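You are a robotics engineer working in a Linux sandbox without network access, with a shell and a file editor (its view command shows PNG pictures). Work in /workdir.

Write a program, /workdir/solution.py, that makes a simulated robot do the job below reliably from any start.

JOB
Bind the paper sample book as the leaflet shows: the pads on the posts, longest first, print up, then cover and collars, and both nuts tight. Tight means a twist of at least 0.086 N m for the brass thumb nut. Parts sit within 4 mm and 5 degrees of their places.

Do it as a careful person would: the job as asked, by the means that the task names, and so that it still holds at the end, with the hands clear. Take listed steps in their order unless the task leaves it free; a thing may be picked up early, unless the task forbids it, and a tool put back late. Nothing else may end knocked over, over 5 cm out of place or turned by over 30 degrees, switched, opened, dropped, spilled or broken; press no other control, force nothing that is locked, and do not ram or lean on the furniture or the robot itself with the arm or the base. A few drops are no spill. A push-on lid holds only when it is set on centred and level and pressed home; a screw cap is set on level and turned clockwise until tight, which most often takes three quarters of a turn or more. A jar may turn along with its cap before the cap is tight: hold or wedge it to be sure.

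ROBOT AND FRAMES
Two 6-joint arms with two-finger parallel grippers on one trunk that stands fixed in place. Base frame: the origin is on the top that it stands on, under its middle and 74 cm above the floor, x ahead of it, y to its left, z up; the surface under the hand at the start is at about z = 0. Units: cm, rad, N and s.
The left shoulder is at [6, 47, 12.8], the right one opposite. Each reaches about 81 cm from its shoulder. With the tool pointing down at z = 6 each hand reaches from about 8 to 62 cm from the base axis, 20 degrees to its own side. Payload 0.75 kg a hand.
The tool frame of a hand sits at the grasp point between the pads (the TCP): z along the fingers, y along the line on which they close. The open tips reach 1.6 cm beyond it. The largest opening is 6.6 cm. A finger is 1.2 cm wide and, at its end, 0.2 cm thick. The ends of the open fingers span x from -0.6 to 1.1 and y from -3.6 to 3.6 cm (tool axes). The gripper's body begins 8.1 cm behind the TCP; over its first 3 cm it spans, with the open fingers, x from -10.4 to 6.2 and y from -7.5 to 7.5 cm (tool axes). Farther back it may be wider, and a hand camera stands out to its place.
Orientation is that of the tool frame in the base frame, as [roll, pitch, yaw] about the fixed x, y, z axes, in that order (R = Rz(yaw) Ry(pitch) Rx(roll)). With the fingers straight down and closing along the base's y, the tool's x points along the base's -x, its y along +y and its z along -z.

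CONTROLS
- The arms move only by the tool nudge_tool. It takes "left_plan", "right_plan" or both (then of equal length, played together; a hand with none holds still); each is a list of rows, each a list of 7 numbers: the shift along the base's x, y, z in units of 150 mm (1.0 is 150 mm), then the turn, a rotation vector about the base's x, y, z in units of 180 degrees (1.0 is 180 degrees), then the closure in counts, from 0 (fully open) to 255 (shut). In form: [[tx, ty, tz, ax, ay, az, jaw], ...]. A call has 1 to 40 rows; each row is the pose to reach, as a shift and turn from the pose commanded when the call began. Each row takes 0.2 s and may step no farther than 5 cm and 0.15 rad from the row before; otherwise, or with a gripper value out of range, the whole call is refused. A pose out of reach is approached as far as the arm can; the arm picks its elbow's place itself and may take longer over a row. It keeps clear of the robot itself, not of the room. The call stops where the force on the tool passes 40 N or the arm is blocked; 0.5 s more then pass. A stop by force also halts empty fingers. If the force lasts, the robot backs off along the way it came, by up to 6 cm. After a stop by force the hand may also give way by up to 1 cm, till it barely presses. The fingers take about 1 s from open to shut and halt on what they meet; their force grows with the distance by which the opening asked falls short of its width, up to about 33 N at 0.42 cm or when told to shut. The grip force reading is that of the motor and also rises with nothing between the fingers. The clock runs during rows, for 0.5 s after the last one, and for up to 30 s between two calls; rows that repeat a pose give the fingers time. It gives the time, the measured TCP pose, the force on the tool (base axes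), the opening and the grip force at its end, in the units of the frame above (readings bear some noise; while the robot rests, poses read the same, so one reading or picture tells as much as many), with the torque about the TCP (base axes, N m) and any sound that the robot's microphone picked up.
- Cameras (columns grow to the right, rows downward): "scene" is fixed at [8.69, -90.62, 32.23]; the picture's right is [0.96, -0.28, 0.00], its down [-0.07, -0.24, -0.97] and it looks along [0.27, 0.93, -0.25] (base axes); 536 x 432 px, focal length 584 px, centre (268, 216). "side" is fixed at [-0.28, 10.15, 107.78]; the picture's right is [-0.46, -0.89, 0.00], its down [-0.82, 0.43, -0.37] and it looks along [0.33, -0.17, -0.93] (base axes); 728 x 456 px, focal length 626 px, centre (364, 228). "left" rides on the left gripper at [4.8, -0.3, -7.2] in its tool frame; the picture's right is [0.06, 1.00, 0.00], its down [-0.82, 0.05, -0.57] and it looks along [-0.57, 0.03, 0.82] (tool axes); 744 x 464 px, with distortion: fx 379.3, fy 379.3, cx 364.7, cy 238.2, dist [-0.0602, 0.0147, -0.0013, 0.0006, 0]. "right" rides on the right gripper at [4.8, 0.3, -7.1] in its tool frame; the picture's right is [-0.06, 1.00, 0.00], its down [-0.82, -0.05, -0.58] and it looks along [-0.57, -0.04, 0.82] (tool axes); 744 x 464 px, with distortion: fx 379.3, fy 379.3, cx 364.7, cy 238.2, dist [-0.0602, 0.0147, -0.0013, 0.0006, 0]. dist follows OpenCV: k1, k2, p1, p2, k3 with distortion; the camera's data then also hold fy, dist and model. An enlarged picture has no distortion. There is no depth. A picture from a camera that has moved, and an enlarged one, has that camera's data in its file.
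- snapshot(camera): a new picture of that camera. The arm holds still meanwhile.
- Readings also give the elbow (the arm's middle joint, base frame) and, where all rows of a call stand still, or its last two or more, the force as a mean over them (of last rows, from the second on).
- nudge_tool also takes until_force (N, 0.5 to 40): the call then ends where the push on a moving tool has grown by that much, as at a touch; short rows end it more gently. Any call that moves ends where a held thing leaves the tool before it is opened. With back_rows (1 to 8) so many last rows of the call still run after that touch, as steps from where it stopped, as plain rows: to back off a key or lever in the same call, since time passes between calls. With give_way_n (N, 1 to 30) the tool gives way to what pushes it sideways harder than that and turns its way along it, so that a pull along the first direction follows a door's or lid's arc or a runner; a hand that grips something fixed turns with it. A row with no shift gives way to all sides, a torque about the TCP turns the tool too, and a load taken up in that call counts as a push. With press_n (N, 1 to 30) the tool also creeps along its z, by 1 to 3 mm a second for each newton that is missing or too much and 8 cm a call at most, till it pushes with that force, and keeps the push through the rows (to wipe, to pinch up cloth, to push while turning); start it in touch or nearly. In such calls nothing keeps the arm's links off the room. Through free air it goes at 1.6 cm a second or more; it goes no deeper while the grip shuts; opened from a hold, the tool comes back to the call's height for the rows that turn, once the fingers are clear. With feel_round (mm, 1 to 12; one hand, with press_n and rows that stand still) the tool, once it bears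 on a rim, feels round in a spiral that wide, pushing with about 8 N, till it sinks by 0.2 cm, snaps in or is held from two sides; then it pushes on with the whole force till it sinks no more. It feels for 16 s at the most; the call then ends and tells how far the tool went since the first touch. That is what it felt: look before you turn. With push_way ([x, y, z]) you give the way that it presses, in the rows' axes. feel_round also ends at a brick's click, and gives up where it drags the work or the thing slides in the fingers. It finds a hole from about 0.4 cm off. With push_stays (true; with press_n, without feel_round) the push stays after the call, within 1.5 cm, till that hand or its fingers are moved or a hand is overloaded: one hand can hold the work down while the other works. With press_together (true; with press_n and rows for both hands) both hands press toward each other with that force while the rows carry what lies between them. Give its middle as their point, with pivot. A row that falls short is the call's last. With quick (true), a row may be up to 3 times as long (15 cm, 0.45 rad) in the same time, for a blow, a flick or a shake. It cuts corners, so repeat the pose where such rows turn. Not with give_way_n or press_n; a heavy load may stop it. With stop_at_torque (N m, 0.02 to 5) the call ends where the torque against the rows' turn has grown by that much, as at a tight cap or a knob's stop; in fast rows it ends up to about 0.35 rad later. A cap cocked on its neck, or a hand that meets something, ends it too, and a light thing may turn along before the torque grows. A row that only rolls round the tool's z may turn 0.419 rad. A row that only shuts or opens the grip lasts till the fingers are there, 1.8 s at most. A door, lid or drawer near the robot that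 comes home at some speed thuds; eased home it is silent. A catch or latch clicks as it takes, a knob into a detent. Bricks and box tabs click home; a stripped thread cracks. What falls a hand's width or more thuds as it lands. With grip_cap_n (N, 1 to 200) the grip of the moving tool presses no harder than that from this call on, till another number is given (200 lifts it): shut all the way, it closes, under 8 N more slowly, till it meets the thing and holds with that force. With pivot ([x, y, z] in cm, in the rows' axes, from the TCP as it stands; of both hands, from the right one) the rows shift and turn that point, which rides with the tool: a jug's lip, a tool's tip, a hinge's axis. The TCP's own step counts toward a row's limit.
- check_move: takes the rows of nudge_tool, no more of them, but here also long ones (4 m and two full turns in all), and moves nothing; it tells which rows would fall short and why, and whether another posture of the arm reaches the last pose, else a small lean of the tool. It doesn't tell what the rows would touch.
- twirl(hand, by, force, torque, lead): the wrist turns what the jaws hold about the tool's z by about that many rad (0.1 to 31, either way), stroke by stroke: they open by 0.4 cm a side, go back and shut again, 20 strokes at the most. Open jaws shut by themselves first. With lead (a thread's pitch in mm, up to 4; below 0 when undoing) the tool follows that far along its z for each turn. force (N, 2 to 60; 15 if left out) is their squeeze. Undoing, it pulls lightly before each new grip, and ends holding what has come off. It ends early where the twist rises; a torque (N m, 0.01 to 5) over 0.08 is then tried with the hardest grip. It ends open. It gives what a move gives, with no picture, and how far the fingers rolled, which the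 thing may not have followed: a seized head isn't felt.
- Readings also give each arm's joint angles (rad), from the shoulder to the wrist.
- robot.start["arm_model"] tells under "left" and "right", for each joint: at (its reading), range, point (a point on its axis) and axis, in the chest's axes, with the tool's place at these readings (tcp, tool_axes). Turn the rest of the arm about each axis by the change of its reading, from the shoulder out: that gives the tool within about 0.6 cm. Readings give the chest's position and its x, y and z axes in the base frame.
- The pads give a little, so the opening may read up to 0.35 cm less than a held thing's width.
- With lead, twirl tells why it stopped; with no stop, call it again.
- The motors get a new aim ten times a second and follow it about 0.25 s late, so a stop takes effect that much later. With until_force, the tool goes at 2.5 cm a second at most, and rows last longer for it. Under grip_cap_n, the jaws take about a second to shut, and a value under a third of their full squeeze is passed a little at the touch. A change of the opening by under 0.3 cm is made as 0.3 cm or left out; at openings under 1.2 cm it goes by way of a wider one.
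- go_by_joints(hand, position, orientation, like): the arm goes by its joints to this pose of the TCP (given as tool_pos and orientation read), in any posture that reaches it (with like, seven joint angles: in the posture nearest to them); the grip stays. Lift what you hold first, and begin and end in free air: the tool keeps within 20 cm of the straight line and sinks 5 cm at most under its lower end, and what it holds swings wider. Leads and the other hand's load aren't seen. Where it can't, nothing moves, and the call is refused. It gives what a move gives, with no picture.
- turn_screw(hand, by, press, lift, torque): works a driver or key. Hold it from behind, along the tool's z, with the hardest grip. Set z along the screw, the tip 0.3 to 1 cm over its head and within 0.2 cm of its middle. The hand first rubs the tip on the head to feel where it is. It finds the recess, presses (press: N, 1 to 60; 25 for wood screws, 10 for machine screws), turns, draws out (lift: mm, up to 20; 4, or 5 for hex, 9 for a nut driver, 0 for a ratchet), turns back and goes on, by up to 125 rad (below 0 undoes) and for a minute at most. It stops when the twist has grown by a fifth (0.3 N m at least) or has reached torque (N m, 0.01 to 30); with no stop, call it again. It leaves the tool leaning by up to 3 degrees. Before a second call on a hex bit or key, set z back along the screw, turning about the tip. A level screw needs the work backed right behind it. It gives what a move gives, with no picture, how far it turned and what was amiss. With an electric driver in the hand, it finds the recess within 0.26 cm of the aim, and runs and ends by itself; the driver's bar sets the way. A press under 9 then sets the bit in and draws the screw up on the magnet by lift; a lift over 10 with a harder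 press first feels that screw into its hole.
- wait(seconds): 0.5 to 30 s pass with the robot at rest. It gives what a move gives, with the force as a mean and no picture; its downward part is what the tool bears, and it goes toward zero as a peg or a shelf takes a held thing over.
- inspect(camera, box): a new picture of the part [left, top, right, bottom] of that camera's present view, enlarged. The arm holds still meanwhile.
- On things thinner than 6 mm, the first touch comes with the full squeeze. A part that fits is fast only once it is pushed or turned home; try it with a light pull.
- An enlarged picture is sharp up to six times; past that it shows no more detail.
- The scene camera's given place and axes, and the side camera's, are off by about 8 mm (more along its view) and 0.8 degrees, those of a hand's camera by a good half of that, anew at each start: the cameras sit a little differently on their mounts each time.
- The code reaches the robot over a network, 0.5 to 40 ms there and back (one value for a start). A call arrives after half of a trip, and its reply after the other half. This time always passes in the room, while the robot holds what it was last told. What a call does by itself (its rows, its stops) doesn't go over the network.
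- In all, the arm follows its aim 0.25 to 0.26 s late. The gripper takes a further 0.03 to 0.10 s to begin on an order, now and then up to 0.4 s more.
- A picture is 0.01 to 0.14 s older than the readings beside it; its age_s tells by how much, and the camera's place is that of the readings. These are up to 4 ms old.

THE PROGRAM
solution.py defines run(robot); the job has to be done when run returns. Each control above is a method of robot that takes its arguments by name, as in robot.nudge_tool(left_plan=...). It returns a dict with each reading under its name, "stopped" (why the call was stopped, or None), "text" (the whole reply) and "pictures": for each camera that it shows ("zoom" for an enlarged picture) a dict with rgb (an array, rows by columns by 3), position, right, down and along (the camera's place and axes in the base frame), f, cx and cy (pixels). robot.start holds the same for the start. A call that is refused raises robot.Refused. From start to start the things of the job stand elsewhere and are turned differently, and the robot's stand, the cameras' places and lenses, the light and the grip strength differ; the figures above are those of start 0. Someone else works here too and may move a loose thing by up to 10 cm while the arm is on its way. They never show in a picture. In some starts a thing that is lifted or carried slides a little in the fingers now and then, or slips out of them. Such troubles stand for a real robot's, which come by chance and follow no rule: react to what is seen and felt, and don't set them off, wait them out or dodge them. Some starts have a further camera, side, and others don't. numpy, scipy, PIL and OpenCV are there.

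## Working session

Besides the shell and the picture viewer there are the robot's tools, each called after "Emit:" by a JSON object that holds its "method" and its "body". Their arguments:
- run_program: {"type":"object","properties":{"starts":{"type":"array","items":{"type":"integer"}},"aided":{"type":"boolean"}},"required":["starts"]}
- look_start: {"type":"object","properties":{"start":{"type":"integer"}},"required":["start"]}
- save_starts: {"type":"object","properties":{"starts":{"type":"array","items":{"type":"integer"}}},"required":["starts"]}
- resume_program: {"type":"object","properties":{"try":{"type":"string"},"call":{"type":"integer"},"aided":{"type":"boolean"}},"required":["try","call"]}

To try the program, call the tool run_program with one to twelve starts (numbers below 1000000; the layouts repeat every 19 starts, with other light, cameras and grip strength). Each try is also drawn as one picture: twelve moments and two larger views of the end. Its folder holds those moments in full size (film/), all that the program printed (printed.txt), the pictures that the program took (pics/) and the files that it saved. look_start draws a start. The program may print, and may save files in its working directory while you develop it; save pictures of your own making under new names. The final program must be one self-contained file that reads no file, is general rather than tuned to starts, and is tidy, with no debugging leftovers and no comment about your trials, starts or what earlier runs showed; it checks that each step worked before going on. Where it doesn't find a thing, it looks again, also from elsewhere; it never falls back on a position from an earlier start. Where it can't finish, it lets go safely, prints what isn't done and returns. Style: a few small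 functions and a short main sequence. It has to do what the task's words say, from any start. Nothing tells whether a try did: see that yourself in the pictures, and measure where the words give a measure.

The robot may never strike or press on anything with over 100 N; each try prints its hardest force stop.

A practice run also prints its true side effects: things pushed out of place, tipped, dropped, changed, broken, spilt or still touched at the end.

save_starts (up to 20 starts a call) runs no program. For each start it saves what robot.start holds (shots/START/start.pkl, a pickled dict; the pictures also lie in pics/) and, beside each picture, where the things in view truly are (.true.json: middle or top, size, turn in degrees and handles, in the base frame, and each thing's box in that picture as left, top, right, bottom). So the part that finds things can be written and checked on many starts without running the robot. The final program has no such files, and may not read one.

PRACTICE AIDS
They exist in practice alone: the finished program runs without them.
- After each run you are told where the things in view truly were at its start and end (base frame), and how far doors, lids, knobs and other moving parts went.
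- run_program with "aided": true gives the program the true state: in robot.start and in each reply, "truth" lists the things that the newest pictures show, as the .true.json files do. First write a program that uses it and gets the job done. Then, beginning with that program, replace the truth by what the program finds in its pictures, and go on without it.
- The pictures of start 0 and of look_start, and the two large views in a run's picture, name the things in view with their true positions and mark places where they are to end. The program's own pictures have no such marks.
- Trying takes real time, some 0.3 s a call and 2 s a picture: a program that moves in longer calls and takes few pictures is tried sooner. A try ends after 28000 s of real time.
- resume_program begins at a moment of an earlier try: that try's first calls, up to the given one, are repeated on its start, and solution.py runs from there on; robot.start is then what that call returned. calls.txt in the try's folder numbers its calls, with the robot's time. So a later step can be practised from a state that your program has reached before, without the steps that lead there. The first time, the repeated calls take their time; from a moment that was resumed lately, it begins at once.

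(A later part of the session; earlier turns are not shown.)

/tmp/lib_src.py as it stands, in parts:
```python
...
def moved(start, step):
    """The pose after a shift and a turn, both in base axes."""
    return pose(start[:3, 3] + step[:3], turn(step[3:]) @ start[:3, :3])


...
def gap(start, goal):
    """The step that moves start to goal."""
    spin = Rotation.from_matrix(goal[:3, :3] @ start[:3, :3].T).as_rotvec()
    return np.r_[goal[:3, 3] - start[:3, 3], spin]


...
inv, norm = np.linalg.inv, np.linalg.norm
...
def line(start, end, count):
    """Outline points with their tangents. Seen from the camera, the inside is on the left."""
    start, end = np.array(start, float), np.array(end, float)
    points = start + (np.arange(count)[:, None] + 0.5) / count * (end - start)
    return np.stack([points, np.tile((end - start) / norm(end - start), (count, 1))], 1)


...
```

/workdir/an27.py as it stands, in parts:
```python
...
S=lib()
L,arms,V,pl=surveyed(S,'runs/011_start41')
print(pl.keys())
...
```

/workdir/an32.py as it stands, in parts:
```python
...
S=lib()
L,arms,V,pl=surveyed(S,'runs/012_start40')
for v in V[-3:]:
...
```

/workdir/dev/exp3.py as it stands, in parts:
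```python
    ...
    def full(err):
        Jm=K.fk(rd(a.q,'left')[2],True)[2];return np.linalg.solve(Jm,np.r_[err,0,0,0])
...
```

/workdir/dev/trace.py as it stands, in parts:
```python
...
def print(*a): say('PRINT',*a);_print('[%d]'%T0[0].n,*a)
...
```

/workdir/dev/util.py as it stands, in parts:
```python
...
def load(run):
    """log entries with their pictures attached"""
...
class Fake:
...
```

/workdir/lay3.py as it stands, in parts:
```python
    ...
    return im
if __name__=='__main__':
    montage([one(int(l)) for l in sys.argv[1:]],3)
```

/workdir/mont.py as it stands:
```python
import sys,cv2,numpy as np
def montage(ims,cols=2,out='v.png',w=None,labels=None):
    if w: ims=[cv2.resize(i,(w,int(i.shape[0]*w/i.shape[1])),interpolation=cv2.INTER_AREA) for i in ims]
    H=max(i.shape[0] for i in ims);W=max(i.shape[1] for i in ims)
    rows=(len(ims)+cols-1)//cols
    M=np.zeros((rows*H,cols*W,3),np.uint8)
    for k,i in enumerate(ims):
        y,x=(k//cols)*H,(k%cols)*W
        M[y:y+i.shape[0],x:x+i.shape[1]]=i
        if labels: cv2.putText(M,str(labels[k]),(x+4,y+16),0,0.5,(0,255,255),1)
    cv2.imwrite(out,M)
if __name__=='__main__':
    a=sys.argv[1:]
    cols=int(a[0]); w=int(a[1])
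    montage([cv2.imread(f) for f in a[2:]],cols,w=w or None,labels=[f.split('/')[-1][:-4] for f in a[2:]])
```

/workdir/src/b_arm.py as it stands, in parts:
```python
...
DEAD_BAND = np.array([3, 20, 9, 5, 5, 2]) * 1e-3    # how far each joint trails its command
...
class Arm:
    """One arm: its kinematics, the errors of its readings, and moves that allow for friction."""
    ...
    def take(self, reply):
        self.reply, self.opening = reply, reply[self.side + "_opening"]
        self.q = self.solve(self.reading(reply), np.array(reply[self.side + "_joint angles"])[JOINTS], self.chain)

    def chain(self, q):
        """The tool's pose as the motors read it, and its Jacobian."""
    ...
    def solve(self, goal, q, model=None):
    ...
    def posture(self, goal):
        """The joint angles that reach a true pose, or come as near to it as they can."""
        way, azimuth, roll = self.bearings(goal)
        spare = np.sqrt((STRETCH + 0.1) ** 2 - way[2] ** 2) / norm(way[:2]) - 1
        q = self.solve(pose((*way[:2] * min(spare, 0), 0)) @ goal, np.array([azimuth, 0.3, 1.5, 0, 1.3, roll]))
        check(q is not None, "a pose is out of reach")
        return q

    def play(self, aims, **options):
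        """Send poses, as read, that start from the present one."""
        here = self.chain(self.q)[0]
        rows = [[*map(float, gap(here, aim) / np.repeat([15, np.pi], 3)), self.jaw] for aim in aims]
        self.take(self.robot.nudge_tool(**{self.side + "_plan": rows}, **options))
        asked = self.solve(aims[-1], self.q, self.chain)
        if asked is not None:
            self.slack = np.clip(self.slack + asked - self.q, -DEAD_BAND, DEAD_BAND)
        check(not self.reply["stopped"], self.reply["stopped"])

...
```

```bash
cd /workdir && cat runs/015_start40/trace.txt | cut -c1-150 | head -70; ls runs/015_start40/*.jpg | tr '\n' ' '; python mont.py 3 500 $(ls runs/015_start40/*.jpg | head -15)
```

```text
[0] PLAN collar left from [17.2 74.8  0.3] 15.0 tilt 0.0 to [40.7 11.7  7.2] 0.0 True
[4]   examine none
[4] PRINT collar: it is not where it was seen
[4] PLAN collar left from [20.2  3.   0.3] -90.0 tilt 0.0 to [40.7 11.7  7.2] 0.0 True
[8]   examine none
[8] PRINT collar: it is not where it was seen
[8] PLAN collar left from [43.2  0.5  0.3] 15.0 tilt 24.0 to [40.7 11.7  7.2] 0.0 True
[12]   examine0 ok 1.00 [-1.2  0.3  0.1] [ 0.  0. -0.] at [43.13  0.53  0.31]
[14]   fit ok 1.00 [-0.1 -0.2 -0.3] [ 0.  0. -0.] at [43.12  0.51  0.28]
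[20]   press [-0.4 -0.2  2.6] [-0.2 -0.4  0.1] [-5.2, 7.9, 5.7]
[21]   grip 255 1.3 [42.58  0.28  1.78]
[23]   held ok 0.81 [ 0.1 -0.9  0.7] [-0.7 -0.5 -0. ] at [43.01  0.48  4.06]
[26]   held ok 0.81 [-0.1 -0.   0.1] [ 0.   0.1 -0. ] at [41.75 11.67 11.06]
[26]   posts ok 0.61 [-0.8  0.1  0.2] [ 0.   0.  -0.1] at [40.58  9.96  1.03]
[30]   settle True [0.1 0.1 0.4] [-1.3 -0.5  0.1]
[31]   sink [40.   11.78 10.41] [-0.8, -0.3, 2.2]
[32]   sink [39.96 11.75  9.9 ] [-1.3, 3.9, 1.7]
[33]   sink [39.95 11.79  9.56] [1.7, -1.3, 2.5]
[34]   sink [39.94 11.79  8.94] [-0.5, 0.5, 0.8]
[35]   held BAD 0.56 [ 0.3  0.  -0.2] [-0.  -0.2  0. ] at [40.52 11.8   7.5 ]
[35] PRINT collar: it does not sit well in the fingers
[43]   press [ 1.7  3.  17.1] [14.9 -5.9  2.3] [1.2, 4.8, 0.0]
[45] PLAN collar left from [12.   6.   0.3] -45.0 tilt 0.0 to [40.6 11.8  7.2] -0.0 True
[50]   examine0 ok 1.00 [-0.6 -0.9  1.6] [-0.  0.  0.] at [12.44  6.91  0.46]
[52]   fit ok 0.93 [-0.1 -0.2 -0. ] [-0.  0.  0.] at [12.44  6.9   0.46]
[56]   press [-0.4  1.5  1.6] [ 0.1  0.  -0.3] [-3.5, 15.6, 11.8]
[57]   grip 255 1.3 [12.41  6.83  1.77]
[59]   held ok 0.65 [ 0.1 -1.   0.4] [-0.3  1.  -0. ] at [12.51  6.9   4.11]
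[62]   held ok 0.83 [-0.1 -0.   0.1] [-0.1  0.1  0. ] at [41.76 11.86 10.79]
[62]   posts BAD 0.58 [ 0.1 -0.   0.6] [ 0.   0.  -0.2] at [40.59  9.95  1.09]
[62] PRINT collar: the posts are not to be seen
[67]   press [-0.3  1.2  0.4] [0.1 0.2 0.3] [-1.1, -0.1, 14.0]
[69] PLAN collar left from [20.  24.   0.3] -30.0 tilt 0.0 to [40.6 11.8  7.2] -0.0 True
[72]   examine0 ok 1.00 [-0.3 -0.6  0.9] [-0.  0. -0.] at [19.97 24.19  0.39]
[74]   fit ok 0.99 [ 0.2 -0.1 -0. ] [-0.  0. -0.] at [19.99 24.18  0.39]
[77]   press [-1.   1.4  1.4] [ 0.2  0.2 -0.2] [-7.4, 7.6, 32.7]
[78]   grip 255 2.1 [19.94 24.33  1.69]
[78] PRINT collar: stopped in row 1 (left hand): the force on the tool passed its limit at 40 N (the readings are from after the stop); the commanded 
[80] PLAN collar left from [20.  24.2  0.4] -30.0 tilt 0.0 to [40.6 11.8  7.2] -0.0 True
[83]   examine0 ok 1.00 [-0.9 -0.9  0.9] [-0.  0.  0.] at [20.16 24.41  0.39]
[85]   fit ok 0.97 [ 0.  -0.2  0.2] [-0.  0. -0.] at [20.16 24.39  0.41]
[88]   press [-0.1 -0.1  1.4] [-0.1 -0.2  0.1] [-1.5, 2.6, 23.4]
[89]   grip 255 1.3 [20.18 24.28  1.7 ]
[91]   held ok 0.71 [-0.3 -0.6  0.2] [-0.4  0.6 -0. ] at [20.23 24.26  4.6 ]
[94]   held ok 0.78 [ 0. -0.  0.] [-0.1 -0.1  0. ] at [41.68 11.86  9.37]
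[94]   posts BAD 0.58 [ 0.  -0.1  0.3] [ 0.   0.  -0.1] at [40.59  9.95  1.06]
[94] PRINT collar: the posts are not to be seen
[99]   press [-2.   1.8  0.4] [ 0.5  0.2 -0.2] [-0.9, 0.4, 15.8]
[101] PLAN collar left from [20.  24.   0.3] -30.0 tilt 0.0 to [40.6 11.8  7.2] -0.0 True
[105]   examine0 ok 1.00 [0.6 0.3 0.9] [-0.  0. -0.] at [19.81 24.28  0.39]
[107]   fit ok 0.99 [ 0.1 -0.3  0.1] [-0.  0. -0.] at [19.82 24.25  0.4 ]
[110]   press [-0.9  1.8  1.4] [ 0.   0.2 -0.3] [-11.7, 16.2, 26.1]
[111]   grip 255 1.9 [19.8  24.29  1.7 ]
[111] PRINT collar: stopped in row 1 (left hand): the force on the tool passed its limit at 40 N (the readings are from after the stop); the commanded
[113] PLAN collar left from [19.8 24.2  0.4] -30.0 tilt 0.0 to [40.6 11.8  7.2] -0.0 True
[116]   examine0 ok 1.00 [-1.3 -1.3  0.9] [-0.  0. -0.] at [19.87 24.37  0.39]
[118]   fit ok 0.97 [ 0.3 -0.3  0. ] [-0.  0. -0.] at [19.89 24.34  0.4 ]
[121]   press [-1.4  2.   1.7] [ 0.4  0.1 -0.1] [-12.2, 17.3, 23.9]
[122]   grip 255 1.3 [19.74 24.12  1.7 ]
[124]   held ok 0.72 [-0.3 -2.8  0.4] [ 0.   0.5 -0. ] at [20.34 23.94  4.35]
[127]   held ok 0.78 [-0.1 -0.   0.2] [-0.   0.2  0. ] at [41.78 11.76  9.31]
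[127]   posts ok 0.62 [ 0.3  0.1 -0.1] [0.  0.  0.1] at [40.62  9.97  1.02]
[135]   settle stopped in row 4 (left hand): the held thing left the tool; the commanded pose is now the measured one [-22.5 -15.   -0.4] [-3.6  6.2 -
[135] PRINT collar: stopped in row 4 (left hand): the held thing left the tool; the commanded pose is now the measured one
[137] PLAN FAIL collar [ 13.5 -55.2   0.3]
[137] PRINT collar: no hand can get at it
[137] PLAN FAIL collar [ 13.5 -55.2   0.3]
[137] PRINT collar: no hand can get at it
[137] PRINT gave up
runs/015_start40/d0004_collar_none.jpg runs/015_start40/d0008_collar_none.jpg runs/015_start40/d0012_collar_examine0.jpg runs/015_start40/d0014_collar_fit.jpg runs/015_start40/d0023_collar_held.jpg runs/015_start40/d0026_collar_held.jpg runs/015_start40/d0026_post_posts.jpg runs/015_start40/d0035_collar_held.jpg runs/015_start40/d0050_collar_examine0.jpg runs/015_start40/d0052_collar_fit.jpg runs/015_start40/d0059_collar_held.jpg runs/015_start40/d0062_collar_held.jpg runs/015_start40/d0062_post_posts.jpg runs/015_start40/d0072_collar_examine0.jpg runs/015_start40/d0074_collar_fit.jpg runs/015_start40/d0083_collar_examine0.jpg runs/015_start40/d0085_collar_fit.jpg runs/015_start40/d0091_collar_held.jpg runs/015_start40/d0094_collar_held.jpg runs/015_start40/d0094_post_posts.jpg runs/015_start40/d0105_collar_examine0.jpg runs/015_start40/d0107_collar_fit.jpg runs/015_start40/d0116_collar_examine0.jpg runs/015_start40/d0118_collar_fit.jpg runs/015_start40/d0124_collar_held.jpg runs/015_start40/d0127_collar_held.jpg runs/015_start40/d0127_post_posts.jpg 
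```

View /workdir/v.png

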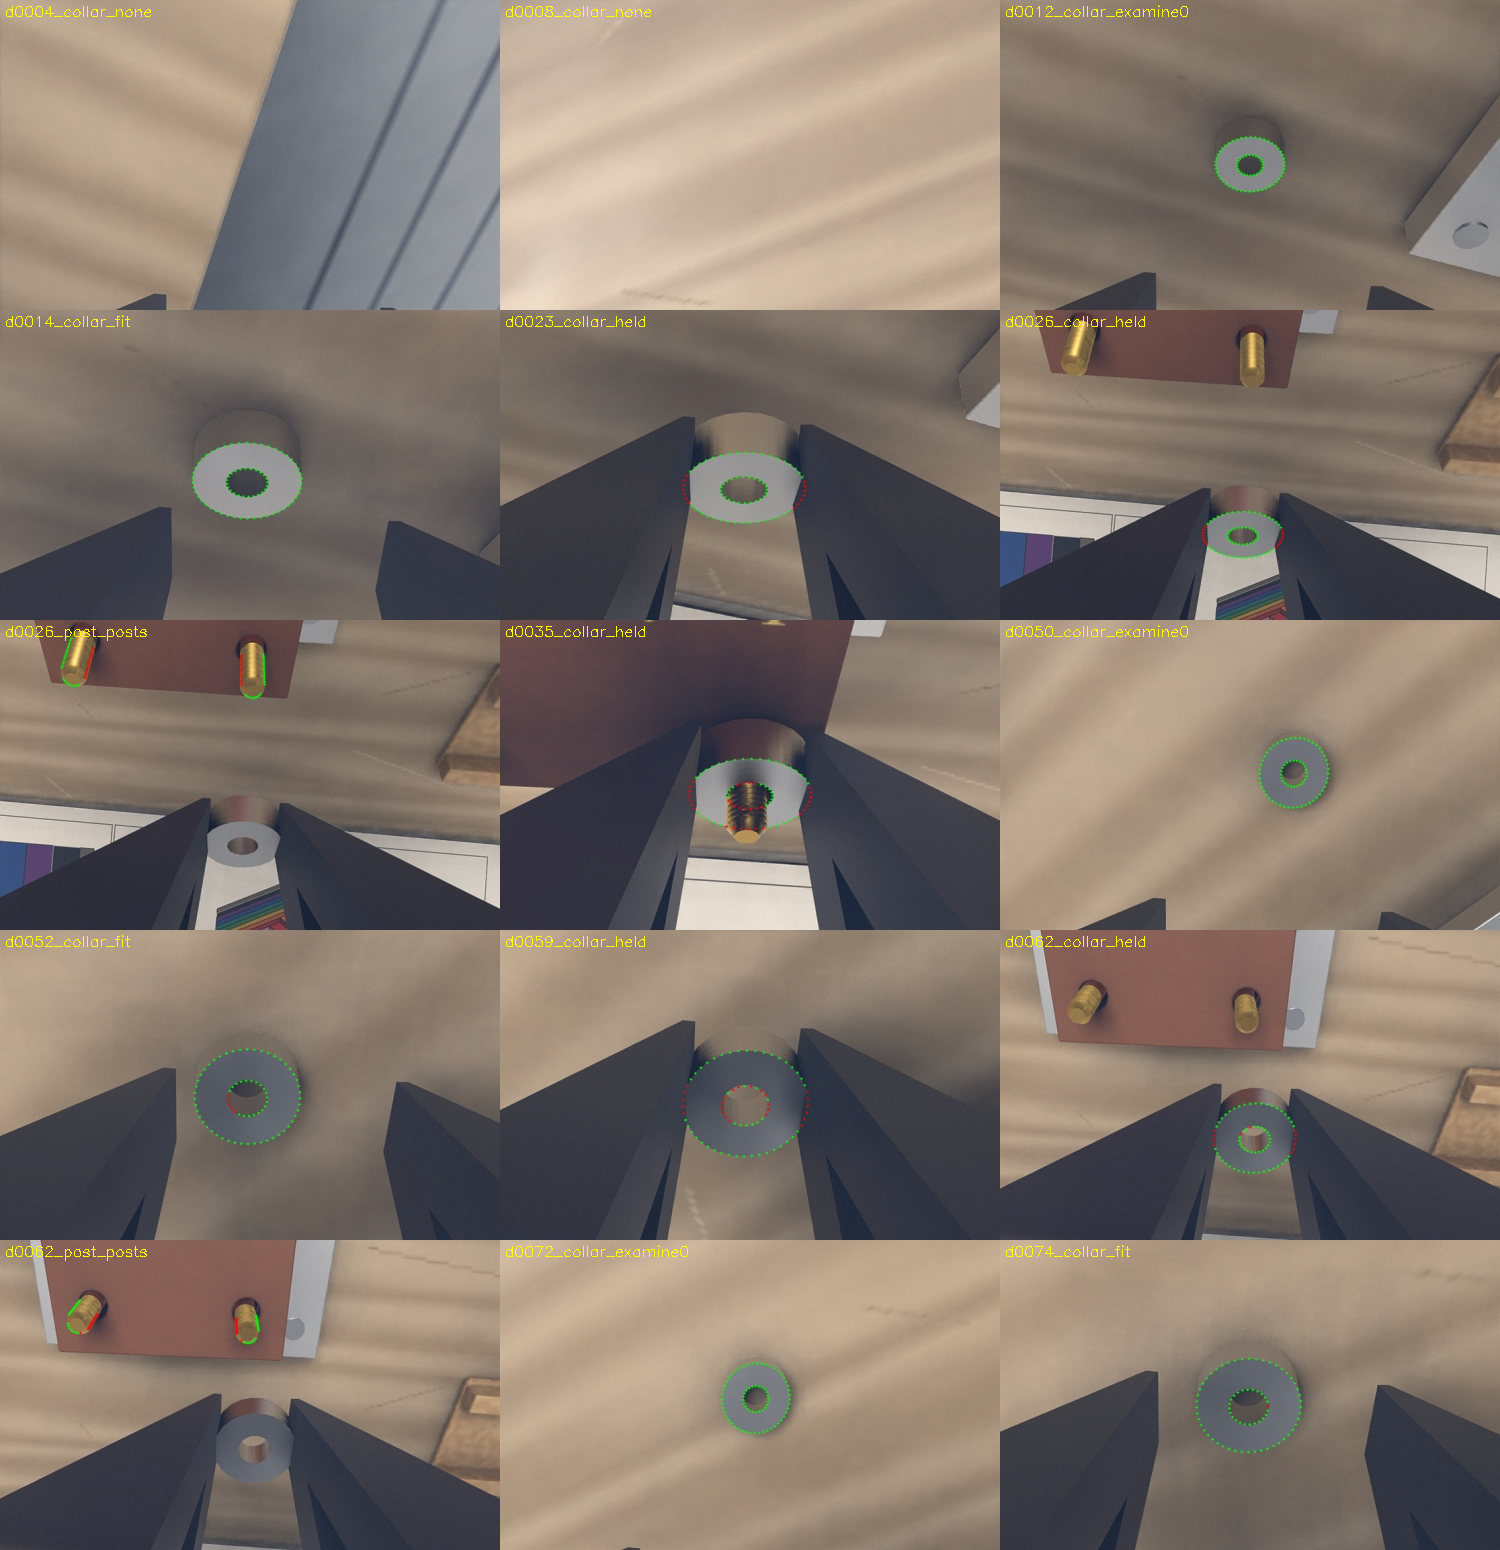

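```bash
cd /workdir && cat > dev/calls.py <<'E'
import pickle,sys,numpy as np
run,side,a,b=sys.argv[1],sys.argv[2],int(sys.argv[3]),int(sys.argv[4])
for e in pickle.load(open(run+'/log.pkl','rb')):
    r=e['rep']
    if a<=e['n']<=b and e['name']!='note':
        p=e['args'].get(side+'_plan')
        s='' if p is None else '%2d rows %s'%(len(p),(np.array(p[-1][:6])*[15,15,15,180,180,180]).round(1))
        print(e['n'],e['name'][:5],s,r.get(side+'_tool_pos'),r.get(side+'_wrist_force'),r.get(side+'_opening'),np.round(r.get(side+'_joint angles',[]),2) if len(sys.argv)>5 else '',(r.get('stopped') or '')[:50])
E
python dev/calls.py runs/015_start40 left 4 8 j; python dev/calls.py runs/015_start40 left 35 44 j; python dev/calls.py runs/015_start40 left 123 136; python mont.py 2 744 runs/015_start40/d0127*posts.jpg runs/015_start40/d0026*posts.jpg
```

```text
4 inspe  None None None [] 
5 nudge 40 rows [   8.1  -56.    -0.2   -2.2    2.9 -162.9] [26.71, 36.77, 10.19] [-3.6, 3.0, -0.4] 2.67 [ 0.48 -0.29  0.    2.31 -0.03  1.17  3.04] 
6 nudge 28 rows [ -6.2 -33.8   0.5  -1.7  -7.  118.8] [26.79, 36.65, 10.09] [-3.6, 2.8, -1.1] 2.67 [ 0.48 -0.28  0.    2.31 -0.03  1.17  3.04] 
7 nudge  3 rows [0. 0. 0. 0. 0. 0.] [26.82, 36.63, 10.11] [-3.3, 2.6, -1.3] 2.67 [ 0.48 -0.28  0.    2.31 -0.03  1.17  3.04] 
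8 inspe  None None None [] 
35 inspe  None None None [] 
36 nudge  5 rows [-0.   0.   5.1 -1.8 -1.2  0.1] [40.03, 11.8, 12.11] [0.5, -1.0, -4.4] 1.3 [ 0.95  0.33  0.    1.55 -0.43  1.06  1.02] 
37 nudge 35 rows [-28.1  -5.4  -0.1   0.1  -0.6 -45.4] [12.14, 6.5, 13.97] [0.7, 5.6, -2.5] 1.3 [ 1.58  0.01  0.    1.93 -0.43  0.91  0.9 ] 
38 nudge 37 rows [ -0.3  -0.1 -10.3   2.1   0.   -0.2] [11.8, 6.44, 3.78] [1.6, 5.8, -0.2] 1.3 [ 1.59  0.2   0.    2.07 -0.56  0.65  1.1 ] 
39 nudge 36 rows [-0.  -0.6 -0.  -0.7 -0.  -0. ] [12.03, 6.17, 3.78] [1.2, 7.0, 0.1] 1.3 [ 1.64  0.33  0.    1.86 -0.55  0.99  1.05] 
40 nudge 32 rows [ -0.5  -0.2  -0.1 -13.6   6.6  -3.7] [12.02, 6.15, 3.79] [0.4, 5.7, -0.1] 1.3 [ 1.64  0.33  0.    1.86 -0.55  1.    1.05] 
41 nudge 32 rows [ -0.5  -0.2  -0.1 -13.6   6.6  -3.7] [11.94, 6.2, 3.86] [1.2, 7.1, 0.9] 1.3 [ 1.64  0.33  0.    1.86 -0.54  1.    1.04] 
42 nudge 31 rows [ -0.4  -0.3  -0.2 -14.3   6.5  -3.4] [11.93, 6.18, 3.87] [0.4, 6.8, 0.9] 1.3 [ 1.64  0.33  0.    1.85 -0.54  1.    1.04] 
43 nudge 32 rows [ -0.4  -0.3  -1.8 -14.2   6.6  -3.4] [11.9, 6.18, 3.87] [1.2, 4.8, 0.0] 1.3 [ 1.64  0.34  0.    1.85 -0.54  1.    1.04] 
44 nudge  3 rows [0. 0. 0. 0. 0. 0.] [11.89, 6.17, 3.86] [-0.1, 1.8, 0.7] 2.7 [ 1.64  0.34  0.    1.85 -0.54  1.    1.03] 
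123 nudge  6 rows [ 0.3 -0.3  5.1 -1.7 -1.3  0.4] [20.61, 24.03, 5.58] [0.2, 0.0, -4.8] 1.3  
124 inspe  None None None  
125 nudge  6 rows [ 0.1 -0.   6.6  0.  -0.4  0.6] [20.81, 23.86, 12.13] [1.4, -1.1, -4.8] 1.3  
126 nudge 12 rows [ 21.1 -11.8  -1.9   2.2   0.4  30.9] [41.84, 11.78, 10.68] [-7.1, 6.4, -2.8] 1.3  
127 inspe  None None None  
128 nudge  5 rows [-1.4 -0.1 -0.4 -1.8 -0.9 -0.4] [41.54, 12.0, 9.38] [16.3, -9.8, 3.2] 1.3  
129 nudge  7 rows [-0.8 -0.2  1.  -0.   2.9 -0.7] [41.21, 12.28, 10.16] [17.0, -6.7, -0.4] 1.3  
130 nudge  7 rows [-0.5 -0.4  0.2 -1.1  1.5 -0.7] [41.01, 12.19, 10.7] [17.6, -6.2, 2.8] 1.3  
131 nudge  7 rows [-0.3 -0.3 -0.4 -1.   0.7 -0.2] [40.97, 12.15, 10.6] [21.4, -6.3, 3.6] 1.3  
132 nudge  7 rows [-0.3 -0.2 -0.3 -0.8  0.6 -0.3] [40.97, 12.08, 10.42] [17.0, 0.8, 3.1] 1.3  
133 nudge  7 rows [-0.2 -0.1  0.  -0.4  0.7 -0.1] [40.68, 11.98, 10.46] [18.0, -0.6, 2.9] 1.3  
134 nudge  7 rows [ 0.  -0.  -0.2 -0.2 -0.2 -0.1] [40.73, 11.9, 10.31] [19.7, -2.2, 3.5] 1.3  
135 nudge  7 rows [-0.   0.   0.   0.1  0.   0.3] [38.52, 10.47, 10.2] [1.6, -1.2, -0.3] 0.0  stopped in row 4 (left hand): the held thing left 
136 nudge  3 rows [0. 0. 0. 0. 0. 0.] [38.51, 10.47, 10.19] [1.5, -0.8, 1.5] 2.7  
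```

View /workdir/v.png

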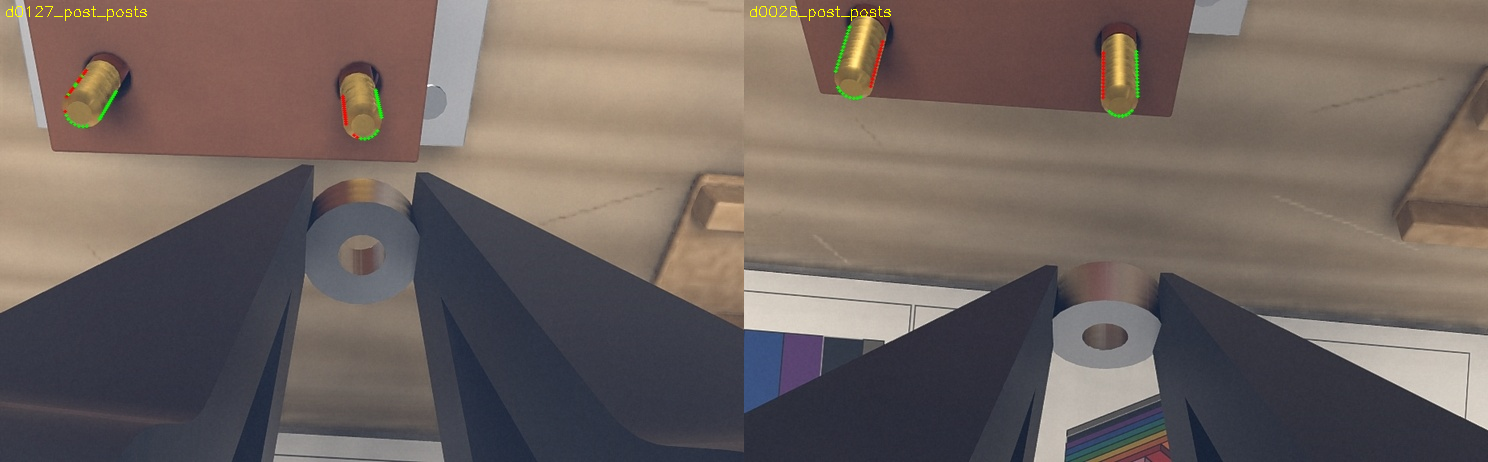

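```bash
cd /workdir && python - <<'E'
from dev.sub import sub
sub('src/b_arm.py','np.array([azimuth, 0.3, 1.5, 0, 1.3, roll])','np.array([-azimuth, 0.3, 1.5, 0, 1.3, -roll])')
E
cat > an33.py <<'E'
from dev.util import *
import matplotlib; matplotlib.use('Agg'); import matplotlib.pyplot as plt
S=lib()
def slack(run,side):
    L,P=load(run);a=S.Arm(Fake(L,run),side);cmd=a.chain(a.q)[0];qc=a.q.copy();out=[]
    for e in L[1:]:
        if e['name']!='nudge_tool' or side+'_plan' not in e['args']: continue
        rows=np.array(e['args'][side+'_plan'])[:,:6]*np.repeat([15,np.pi],3)
        path=[qc]
        for r in rows:
            q=a.solve(S.moved(cmd,r),path[-1],a.chain);path.append(path[-1] if q is None else q)
        cmd=S.moved(cmd,rows[-1]);qc=path[-1];q0=a.q.copy();a.take(e['rep']);path=np.array(path)
        # last direction with backlash
        d=np.zeros(6)
        for j in range(6):
            far=np.where(abs(path[:,j]-path[-1,j])>2.5*S.DEAD_BAND[j]+0.01)[0]
            if len(far): d[j]=np.sign(path[-1,j]-path[far[-1],j])
        J=a.chain(a.q)[1]
        out.append((e['n'],*(qc-a.q),*d,*J[2],a.chain(a.q)[0][2,3],len(rows)))
        if e['rep']['stopped']: cmd=a.chain(a.q)[0];qc=a.q.copy()
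    return np.array(out)
if __name__=='__main__':
  fig,ax=plt.subplots(3,6,figsize=(20,10))
  for r,(run,side) in enumerate([('runs/014_start40','left'),('runs/014_start40','right'),('runs/011_start41','left')]):
    D=slack(run,side)
    for j in range(6):
        for sgn,c in((1,'r'),(-1,'b'),(0,'0.7')):
            m=(D[:,7+j]==sgn)&(D[:,19]>4)
            ax[r,j].plot(abs(D[m,13+j]) if j in(1,2) else D[m,0],D[m,1+j],'.',color=c)
        ax[r,j].grid();ax[r,j].set_title(f'{side} j{j}')
  plt.tight_layout();plt.savefig('v.png',dpi=80)
E
python an33.py
```

```text
Traceback (most recent call last):
  File "/workdir/an33.py", line 2, in <module>
    import matplotlib; matplotlib.use('Agg'); import matplotlib.pyplot as plt
    ^^^^^^^^^^^^^^^^^
ModuleNotFoundError: No module named 'matplotlib'
```

View /workdir/v.png

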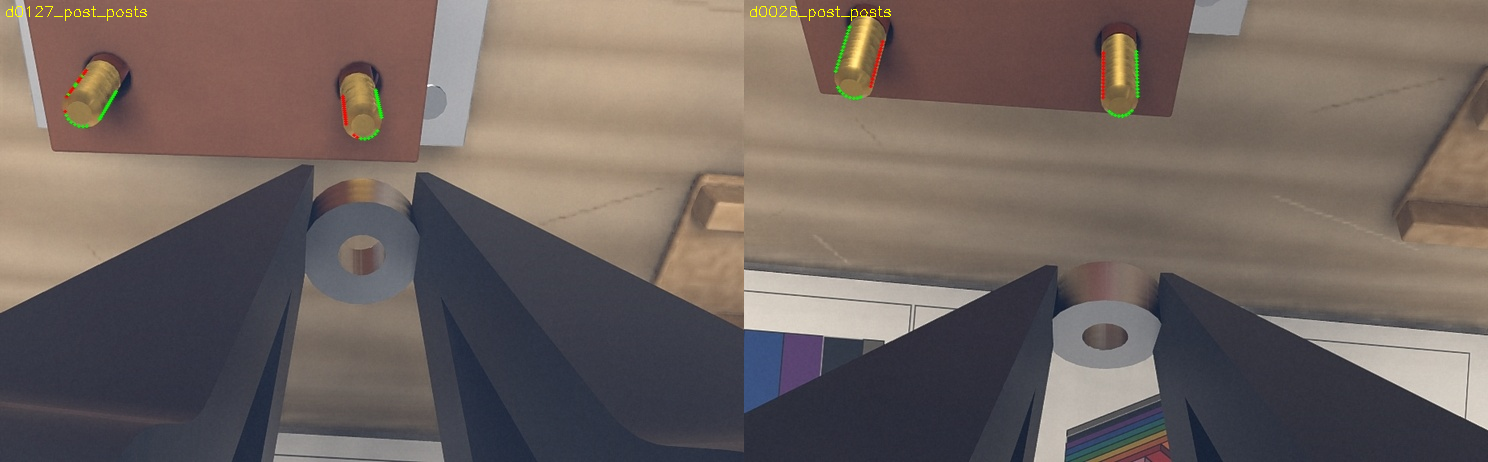

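```bash
cd /workdir && cat > dev/plot.py <<'E'
import numpy as np, cv2
def panel(series,title,w=380,h=300):
    im=np.full((h,w,3),255,np.uint8)
    X=np.concatenate([s[0] for s in series]);Y=np.concatenate([s[1] for s in series])
    x0,x1=X.min(),X.max()+1e-9;y0,y1=np.percentile(Y,[0.5,99.5]);y0,y1=y0-.1*(y1-y0),y1+.1*(y1-y0)+1e-9
    f=lambda x,y:(int(45+(x-x0)/(x1-x0)*(w-55)),int(h-20-(y-y0)/(y1-y0)*(h-40)))
    for t in np.linspace(0,1,6):
        y=y0+t*(y1-y0);cv2.line(im,f(x0,y),f(x1,y),(225,225,225));cv2.putText(im,'%.3g'%y,(0,f(x0,y)[1]+3),0,.35,(0,0,0))
        x=x0+t*(x1-x0);cv2.putText(im,'%.3g'%x,(f(x,y0)[0]-12,h-5),0,.35,(0,0,0))
    for xs,ys,c in series:
        for x,y in zip(xs,ys): cv2.circle(im,f(x,y),2,c,-1)
    cv2.putText(im,title,(60,12),0,.45,(0,0,0));return im
def grid(rows,out='/workdir/v.png'): cv2.imwrite(out,np.vstack([np.hstack(r) for r in rows]))
E
python - <<'E'
s=open('an33.py').read()
s=s.replace("import matplotlib; matplotlib.use('Agg'); import matplotlib.pyplot as plt","from dev.plot import *")
s=s[:s.index("if __name__")]+'''if __name__=='__main__':
  R=[]
  for r,(run,side) in enumerate([('runs/014_start40','left'),('runs/014_start40','right'),('runs/011_start41','left')]):
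    D=slack(run,side);row=[]
    for j in range(4):
        ser=[]
        for sgn,c in((0,(170,170,170)),(1,(0,0,255)),(-1,(255,0,0))):
            m=(D[:,7+j]==sgn)&(D[:,19]>4)
            ser.append((abs(D[m,13+j]) if j in(1,2) else D[m,0],1000*D[m,1+j],c))
        row.append(panel(ser,f'{side} j{j}'))
    R.append(row)
  grid(R)
'''
open('an33.py','w').write(s)
E
python an33.py
```

```text
(no output)
```

View /workdir/v.png

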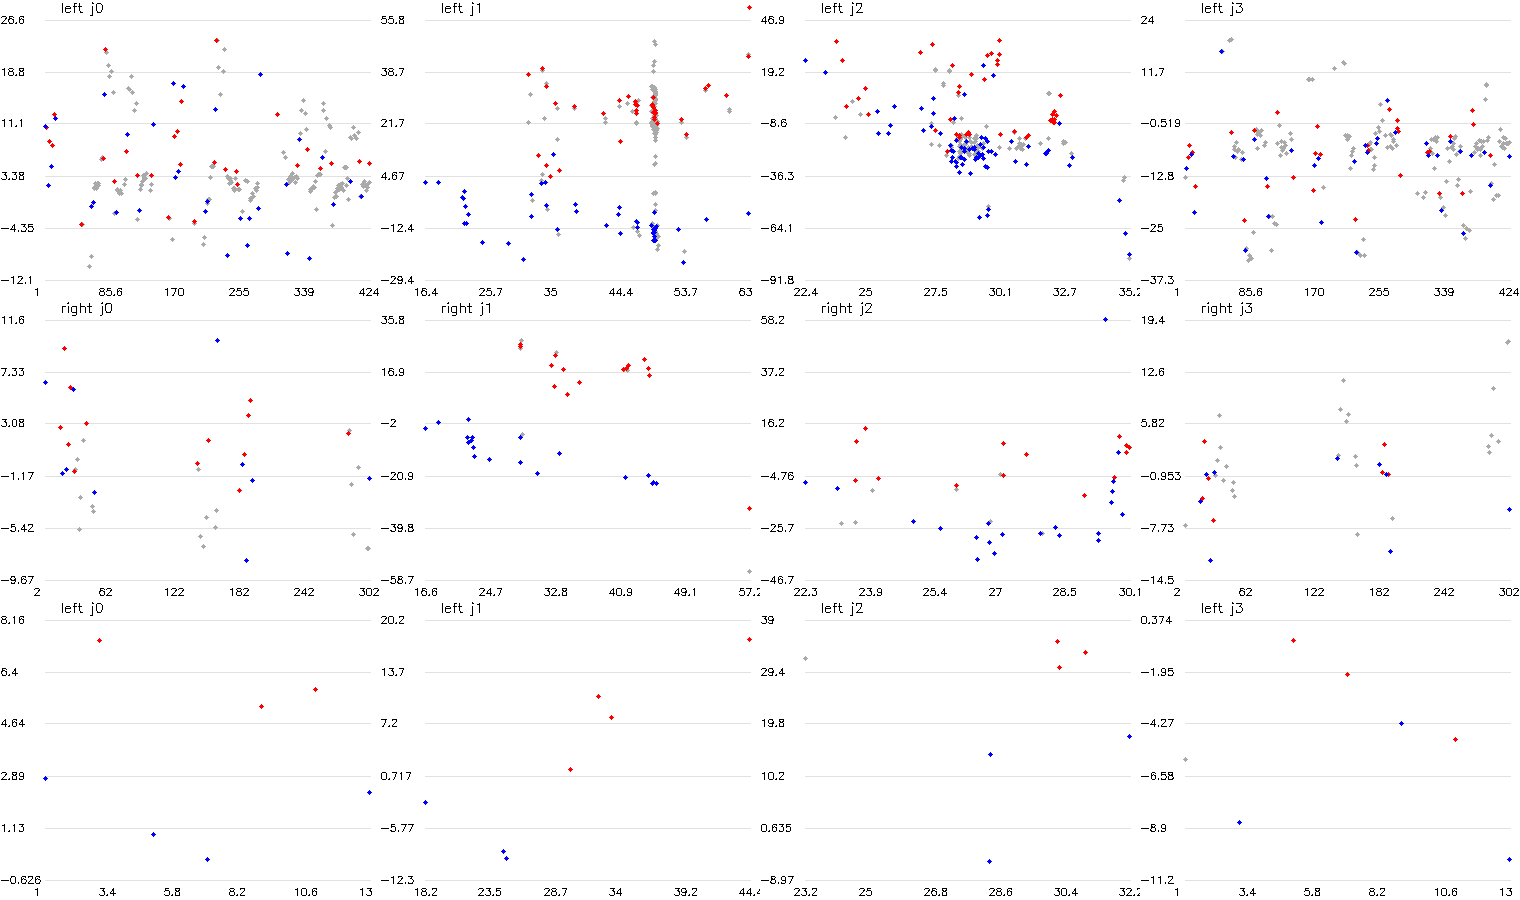

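```bash
cd /workdir && cat > an34.py <<'E'
from dev.util import *
from dev.plot import *
from scipy.optimize import least_squares
S=lib()
def data(run,side,top=4.5):
    L,P=load(run);a=S.Arm(Fake(L,run),side);cmd=a.chain(a.q)[0];qc=a.q.copy();out=[]
    for e in L[1:]:
        if e['name']!='nudge_tool' or side+'_plan' not in e['args']: continue
        rows=np.array(e['args'][side+'_plan'])[:,:6]*np.repeat([15,np.pi],3)
        path=[qc]
        for r in rows:
            q=a.solve(S.moved(cmd,r),path[-1],a.chain);path.append(path[-1] if q is None else q)
        cmd=S.moved(cmd,rows[-1]);qc=path[-1];q0=a.q.copy();a.take(e['rep']);path=np.array(path)
        d=np.zeros(6)
        for j in range(6):
            far=np.where(abs(path[:,j]-path[-1,j])>2.5*S.DEAD_BAND[j]+0.01)[0]
            if len(far): d[j]=np.sign(path[-1,j]-path[far[-1],j])
        T,J=a.chain(a.q)
        if e['rep']['stopped']: break
        if T[2,3]>top and not(abs(T[0,3]-39)<3 and abs(T[1,3]-10)<3 and T[2,3]<10): out.append((e['n'],qc-a.q,d,J,a.q.copy(),S.gap(T,cmd)))
    return out
if __name__=='__main__':
  R=[]
  for run,side in [('runs/014_start40','left'),('runs/014_start40','right'),('runs/012_start40','left')]:
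    D=data(run,side)
    d=np.array([x[2] for x in D]);J=np.array([x[3] for x in D]);Ji=np.linalg.inv(J);s=np.array([x[1] for x in D]);lev=abs(J[:,2,:]);lev[:,0]=lev[:,1];q=np.array([x[4] for x in D])
    def model(p):
        P=p[6:].reshape(4,6)
        return s+Ji@p[:6],P[0]+P[1]*lev/50+d*(P[2]+P[3]*lev/50)
    def res(p):
        a,b=model(p);return np.r_[((a-b)*(d!=0)).ravel()*1000,p[:3]*3,p[3:6]*50,p[12:18]*100,p[24:]*100]
    p=least_squares(res,np.zeros(30),loss='soft_l1',f_scale=2).x
    a,b=model(p);print(run,side,len(D),'offset',p[:6]);print(p[6:].reshape(4,6)*1000);print('rms',[round(1000*np.std((a-b)[d[:,j]!=0,j]),1) for j in range(6)])
    R.append([panel([((lev if j<3 else q)[d[:,j]==g,j],1000*a[d[:,j]==g,j],c) for g,c in((0,(170,170,170)),(1,(0,0,255)),(-1,(255,0,0)))],f'{side} j{j}',300) for j in range(5)])
  grid(R)
E
python an34.py
```

```text
runs/014_start40 left 160 offset [-0.244  0.119  1.08  -0.018 -0.006 -0.013]
[[  6.943   2.764  11.036  -0.801   1.838  -5.796]
 [ -5.409 -27.417 -25.537  38.761  31.154   0.108]
 [  9.41    3.966  -6.908   1.067   3.352   3.251]
 [ -6.504  16.55   23.49   16.79    2.869  -0.181]]
rms [np.float64(3.8), np.float64(4.6), np.float64(5.6), np.float64(5.8), np.float64(4.9), np.float64(5.5)]
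runs/014_start40 right 34 offset [-0.298  0.04   0.519  0.004  0.001  0.007]
[[  7.007   5.723   9.249   0.673  17.879  -2.693]
 [ -1.735 -21.739 -47.975  48.983 -33.285  -0.002]
 [  4.712   4.23   -2.119  -0.124   6.559   1.632]
 [ -3.918  17.977  24.465  13.825   2.03    0.001]]
rms [np.float64(4.2), np.float64(3.2), np.float64(5.5), np.float64(4.2), np.float64(4.1), np.float64(4.3)]
runs/012_start40 left 92 offset [-0.347 -0.051  0.964 -0.021 -0.006 -0.018]
[[ 12.721  -5.229  35.125  -1.145  -4.004  -6.209]
 [ -7.145 -16.873 -60.192  11.255  15.654   0.105]
 [  9.428   2.28   -7.911   0.196   2.839   3.592]
 [ -6.693  18.591  26.904  25.513  29.788  -0.065]]
rms [np.float64(4.2), np.float64(5.2), np.float64(5.4), np.float64(7.3), np.float64(5.0), np.float64(6.2)]
```

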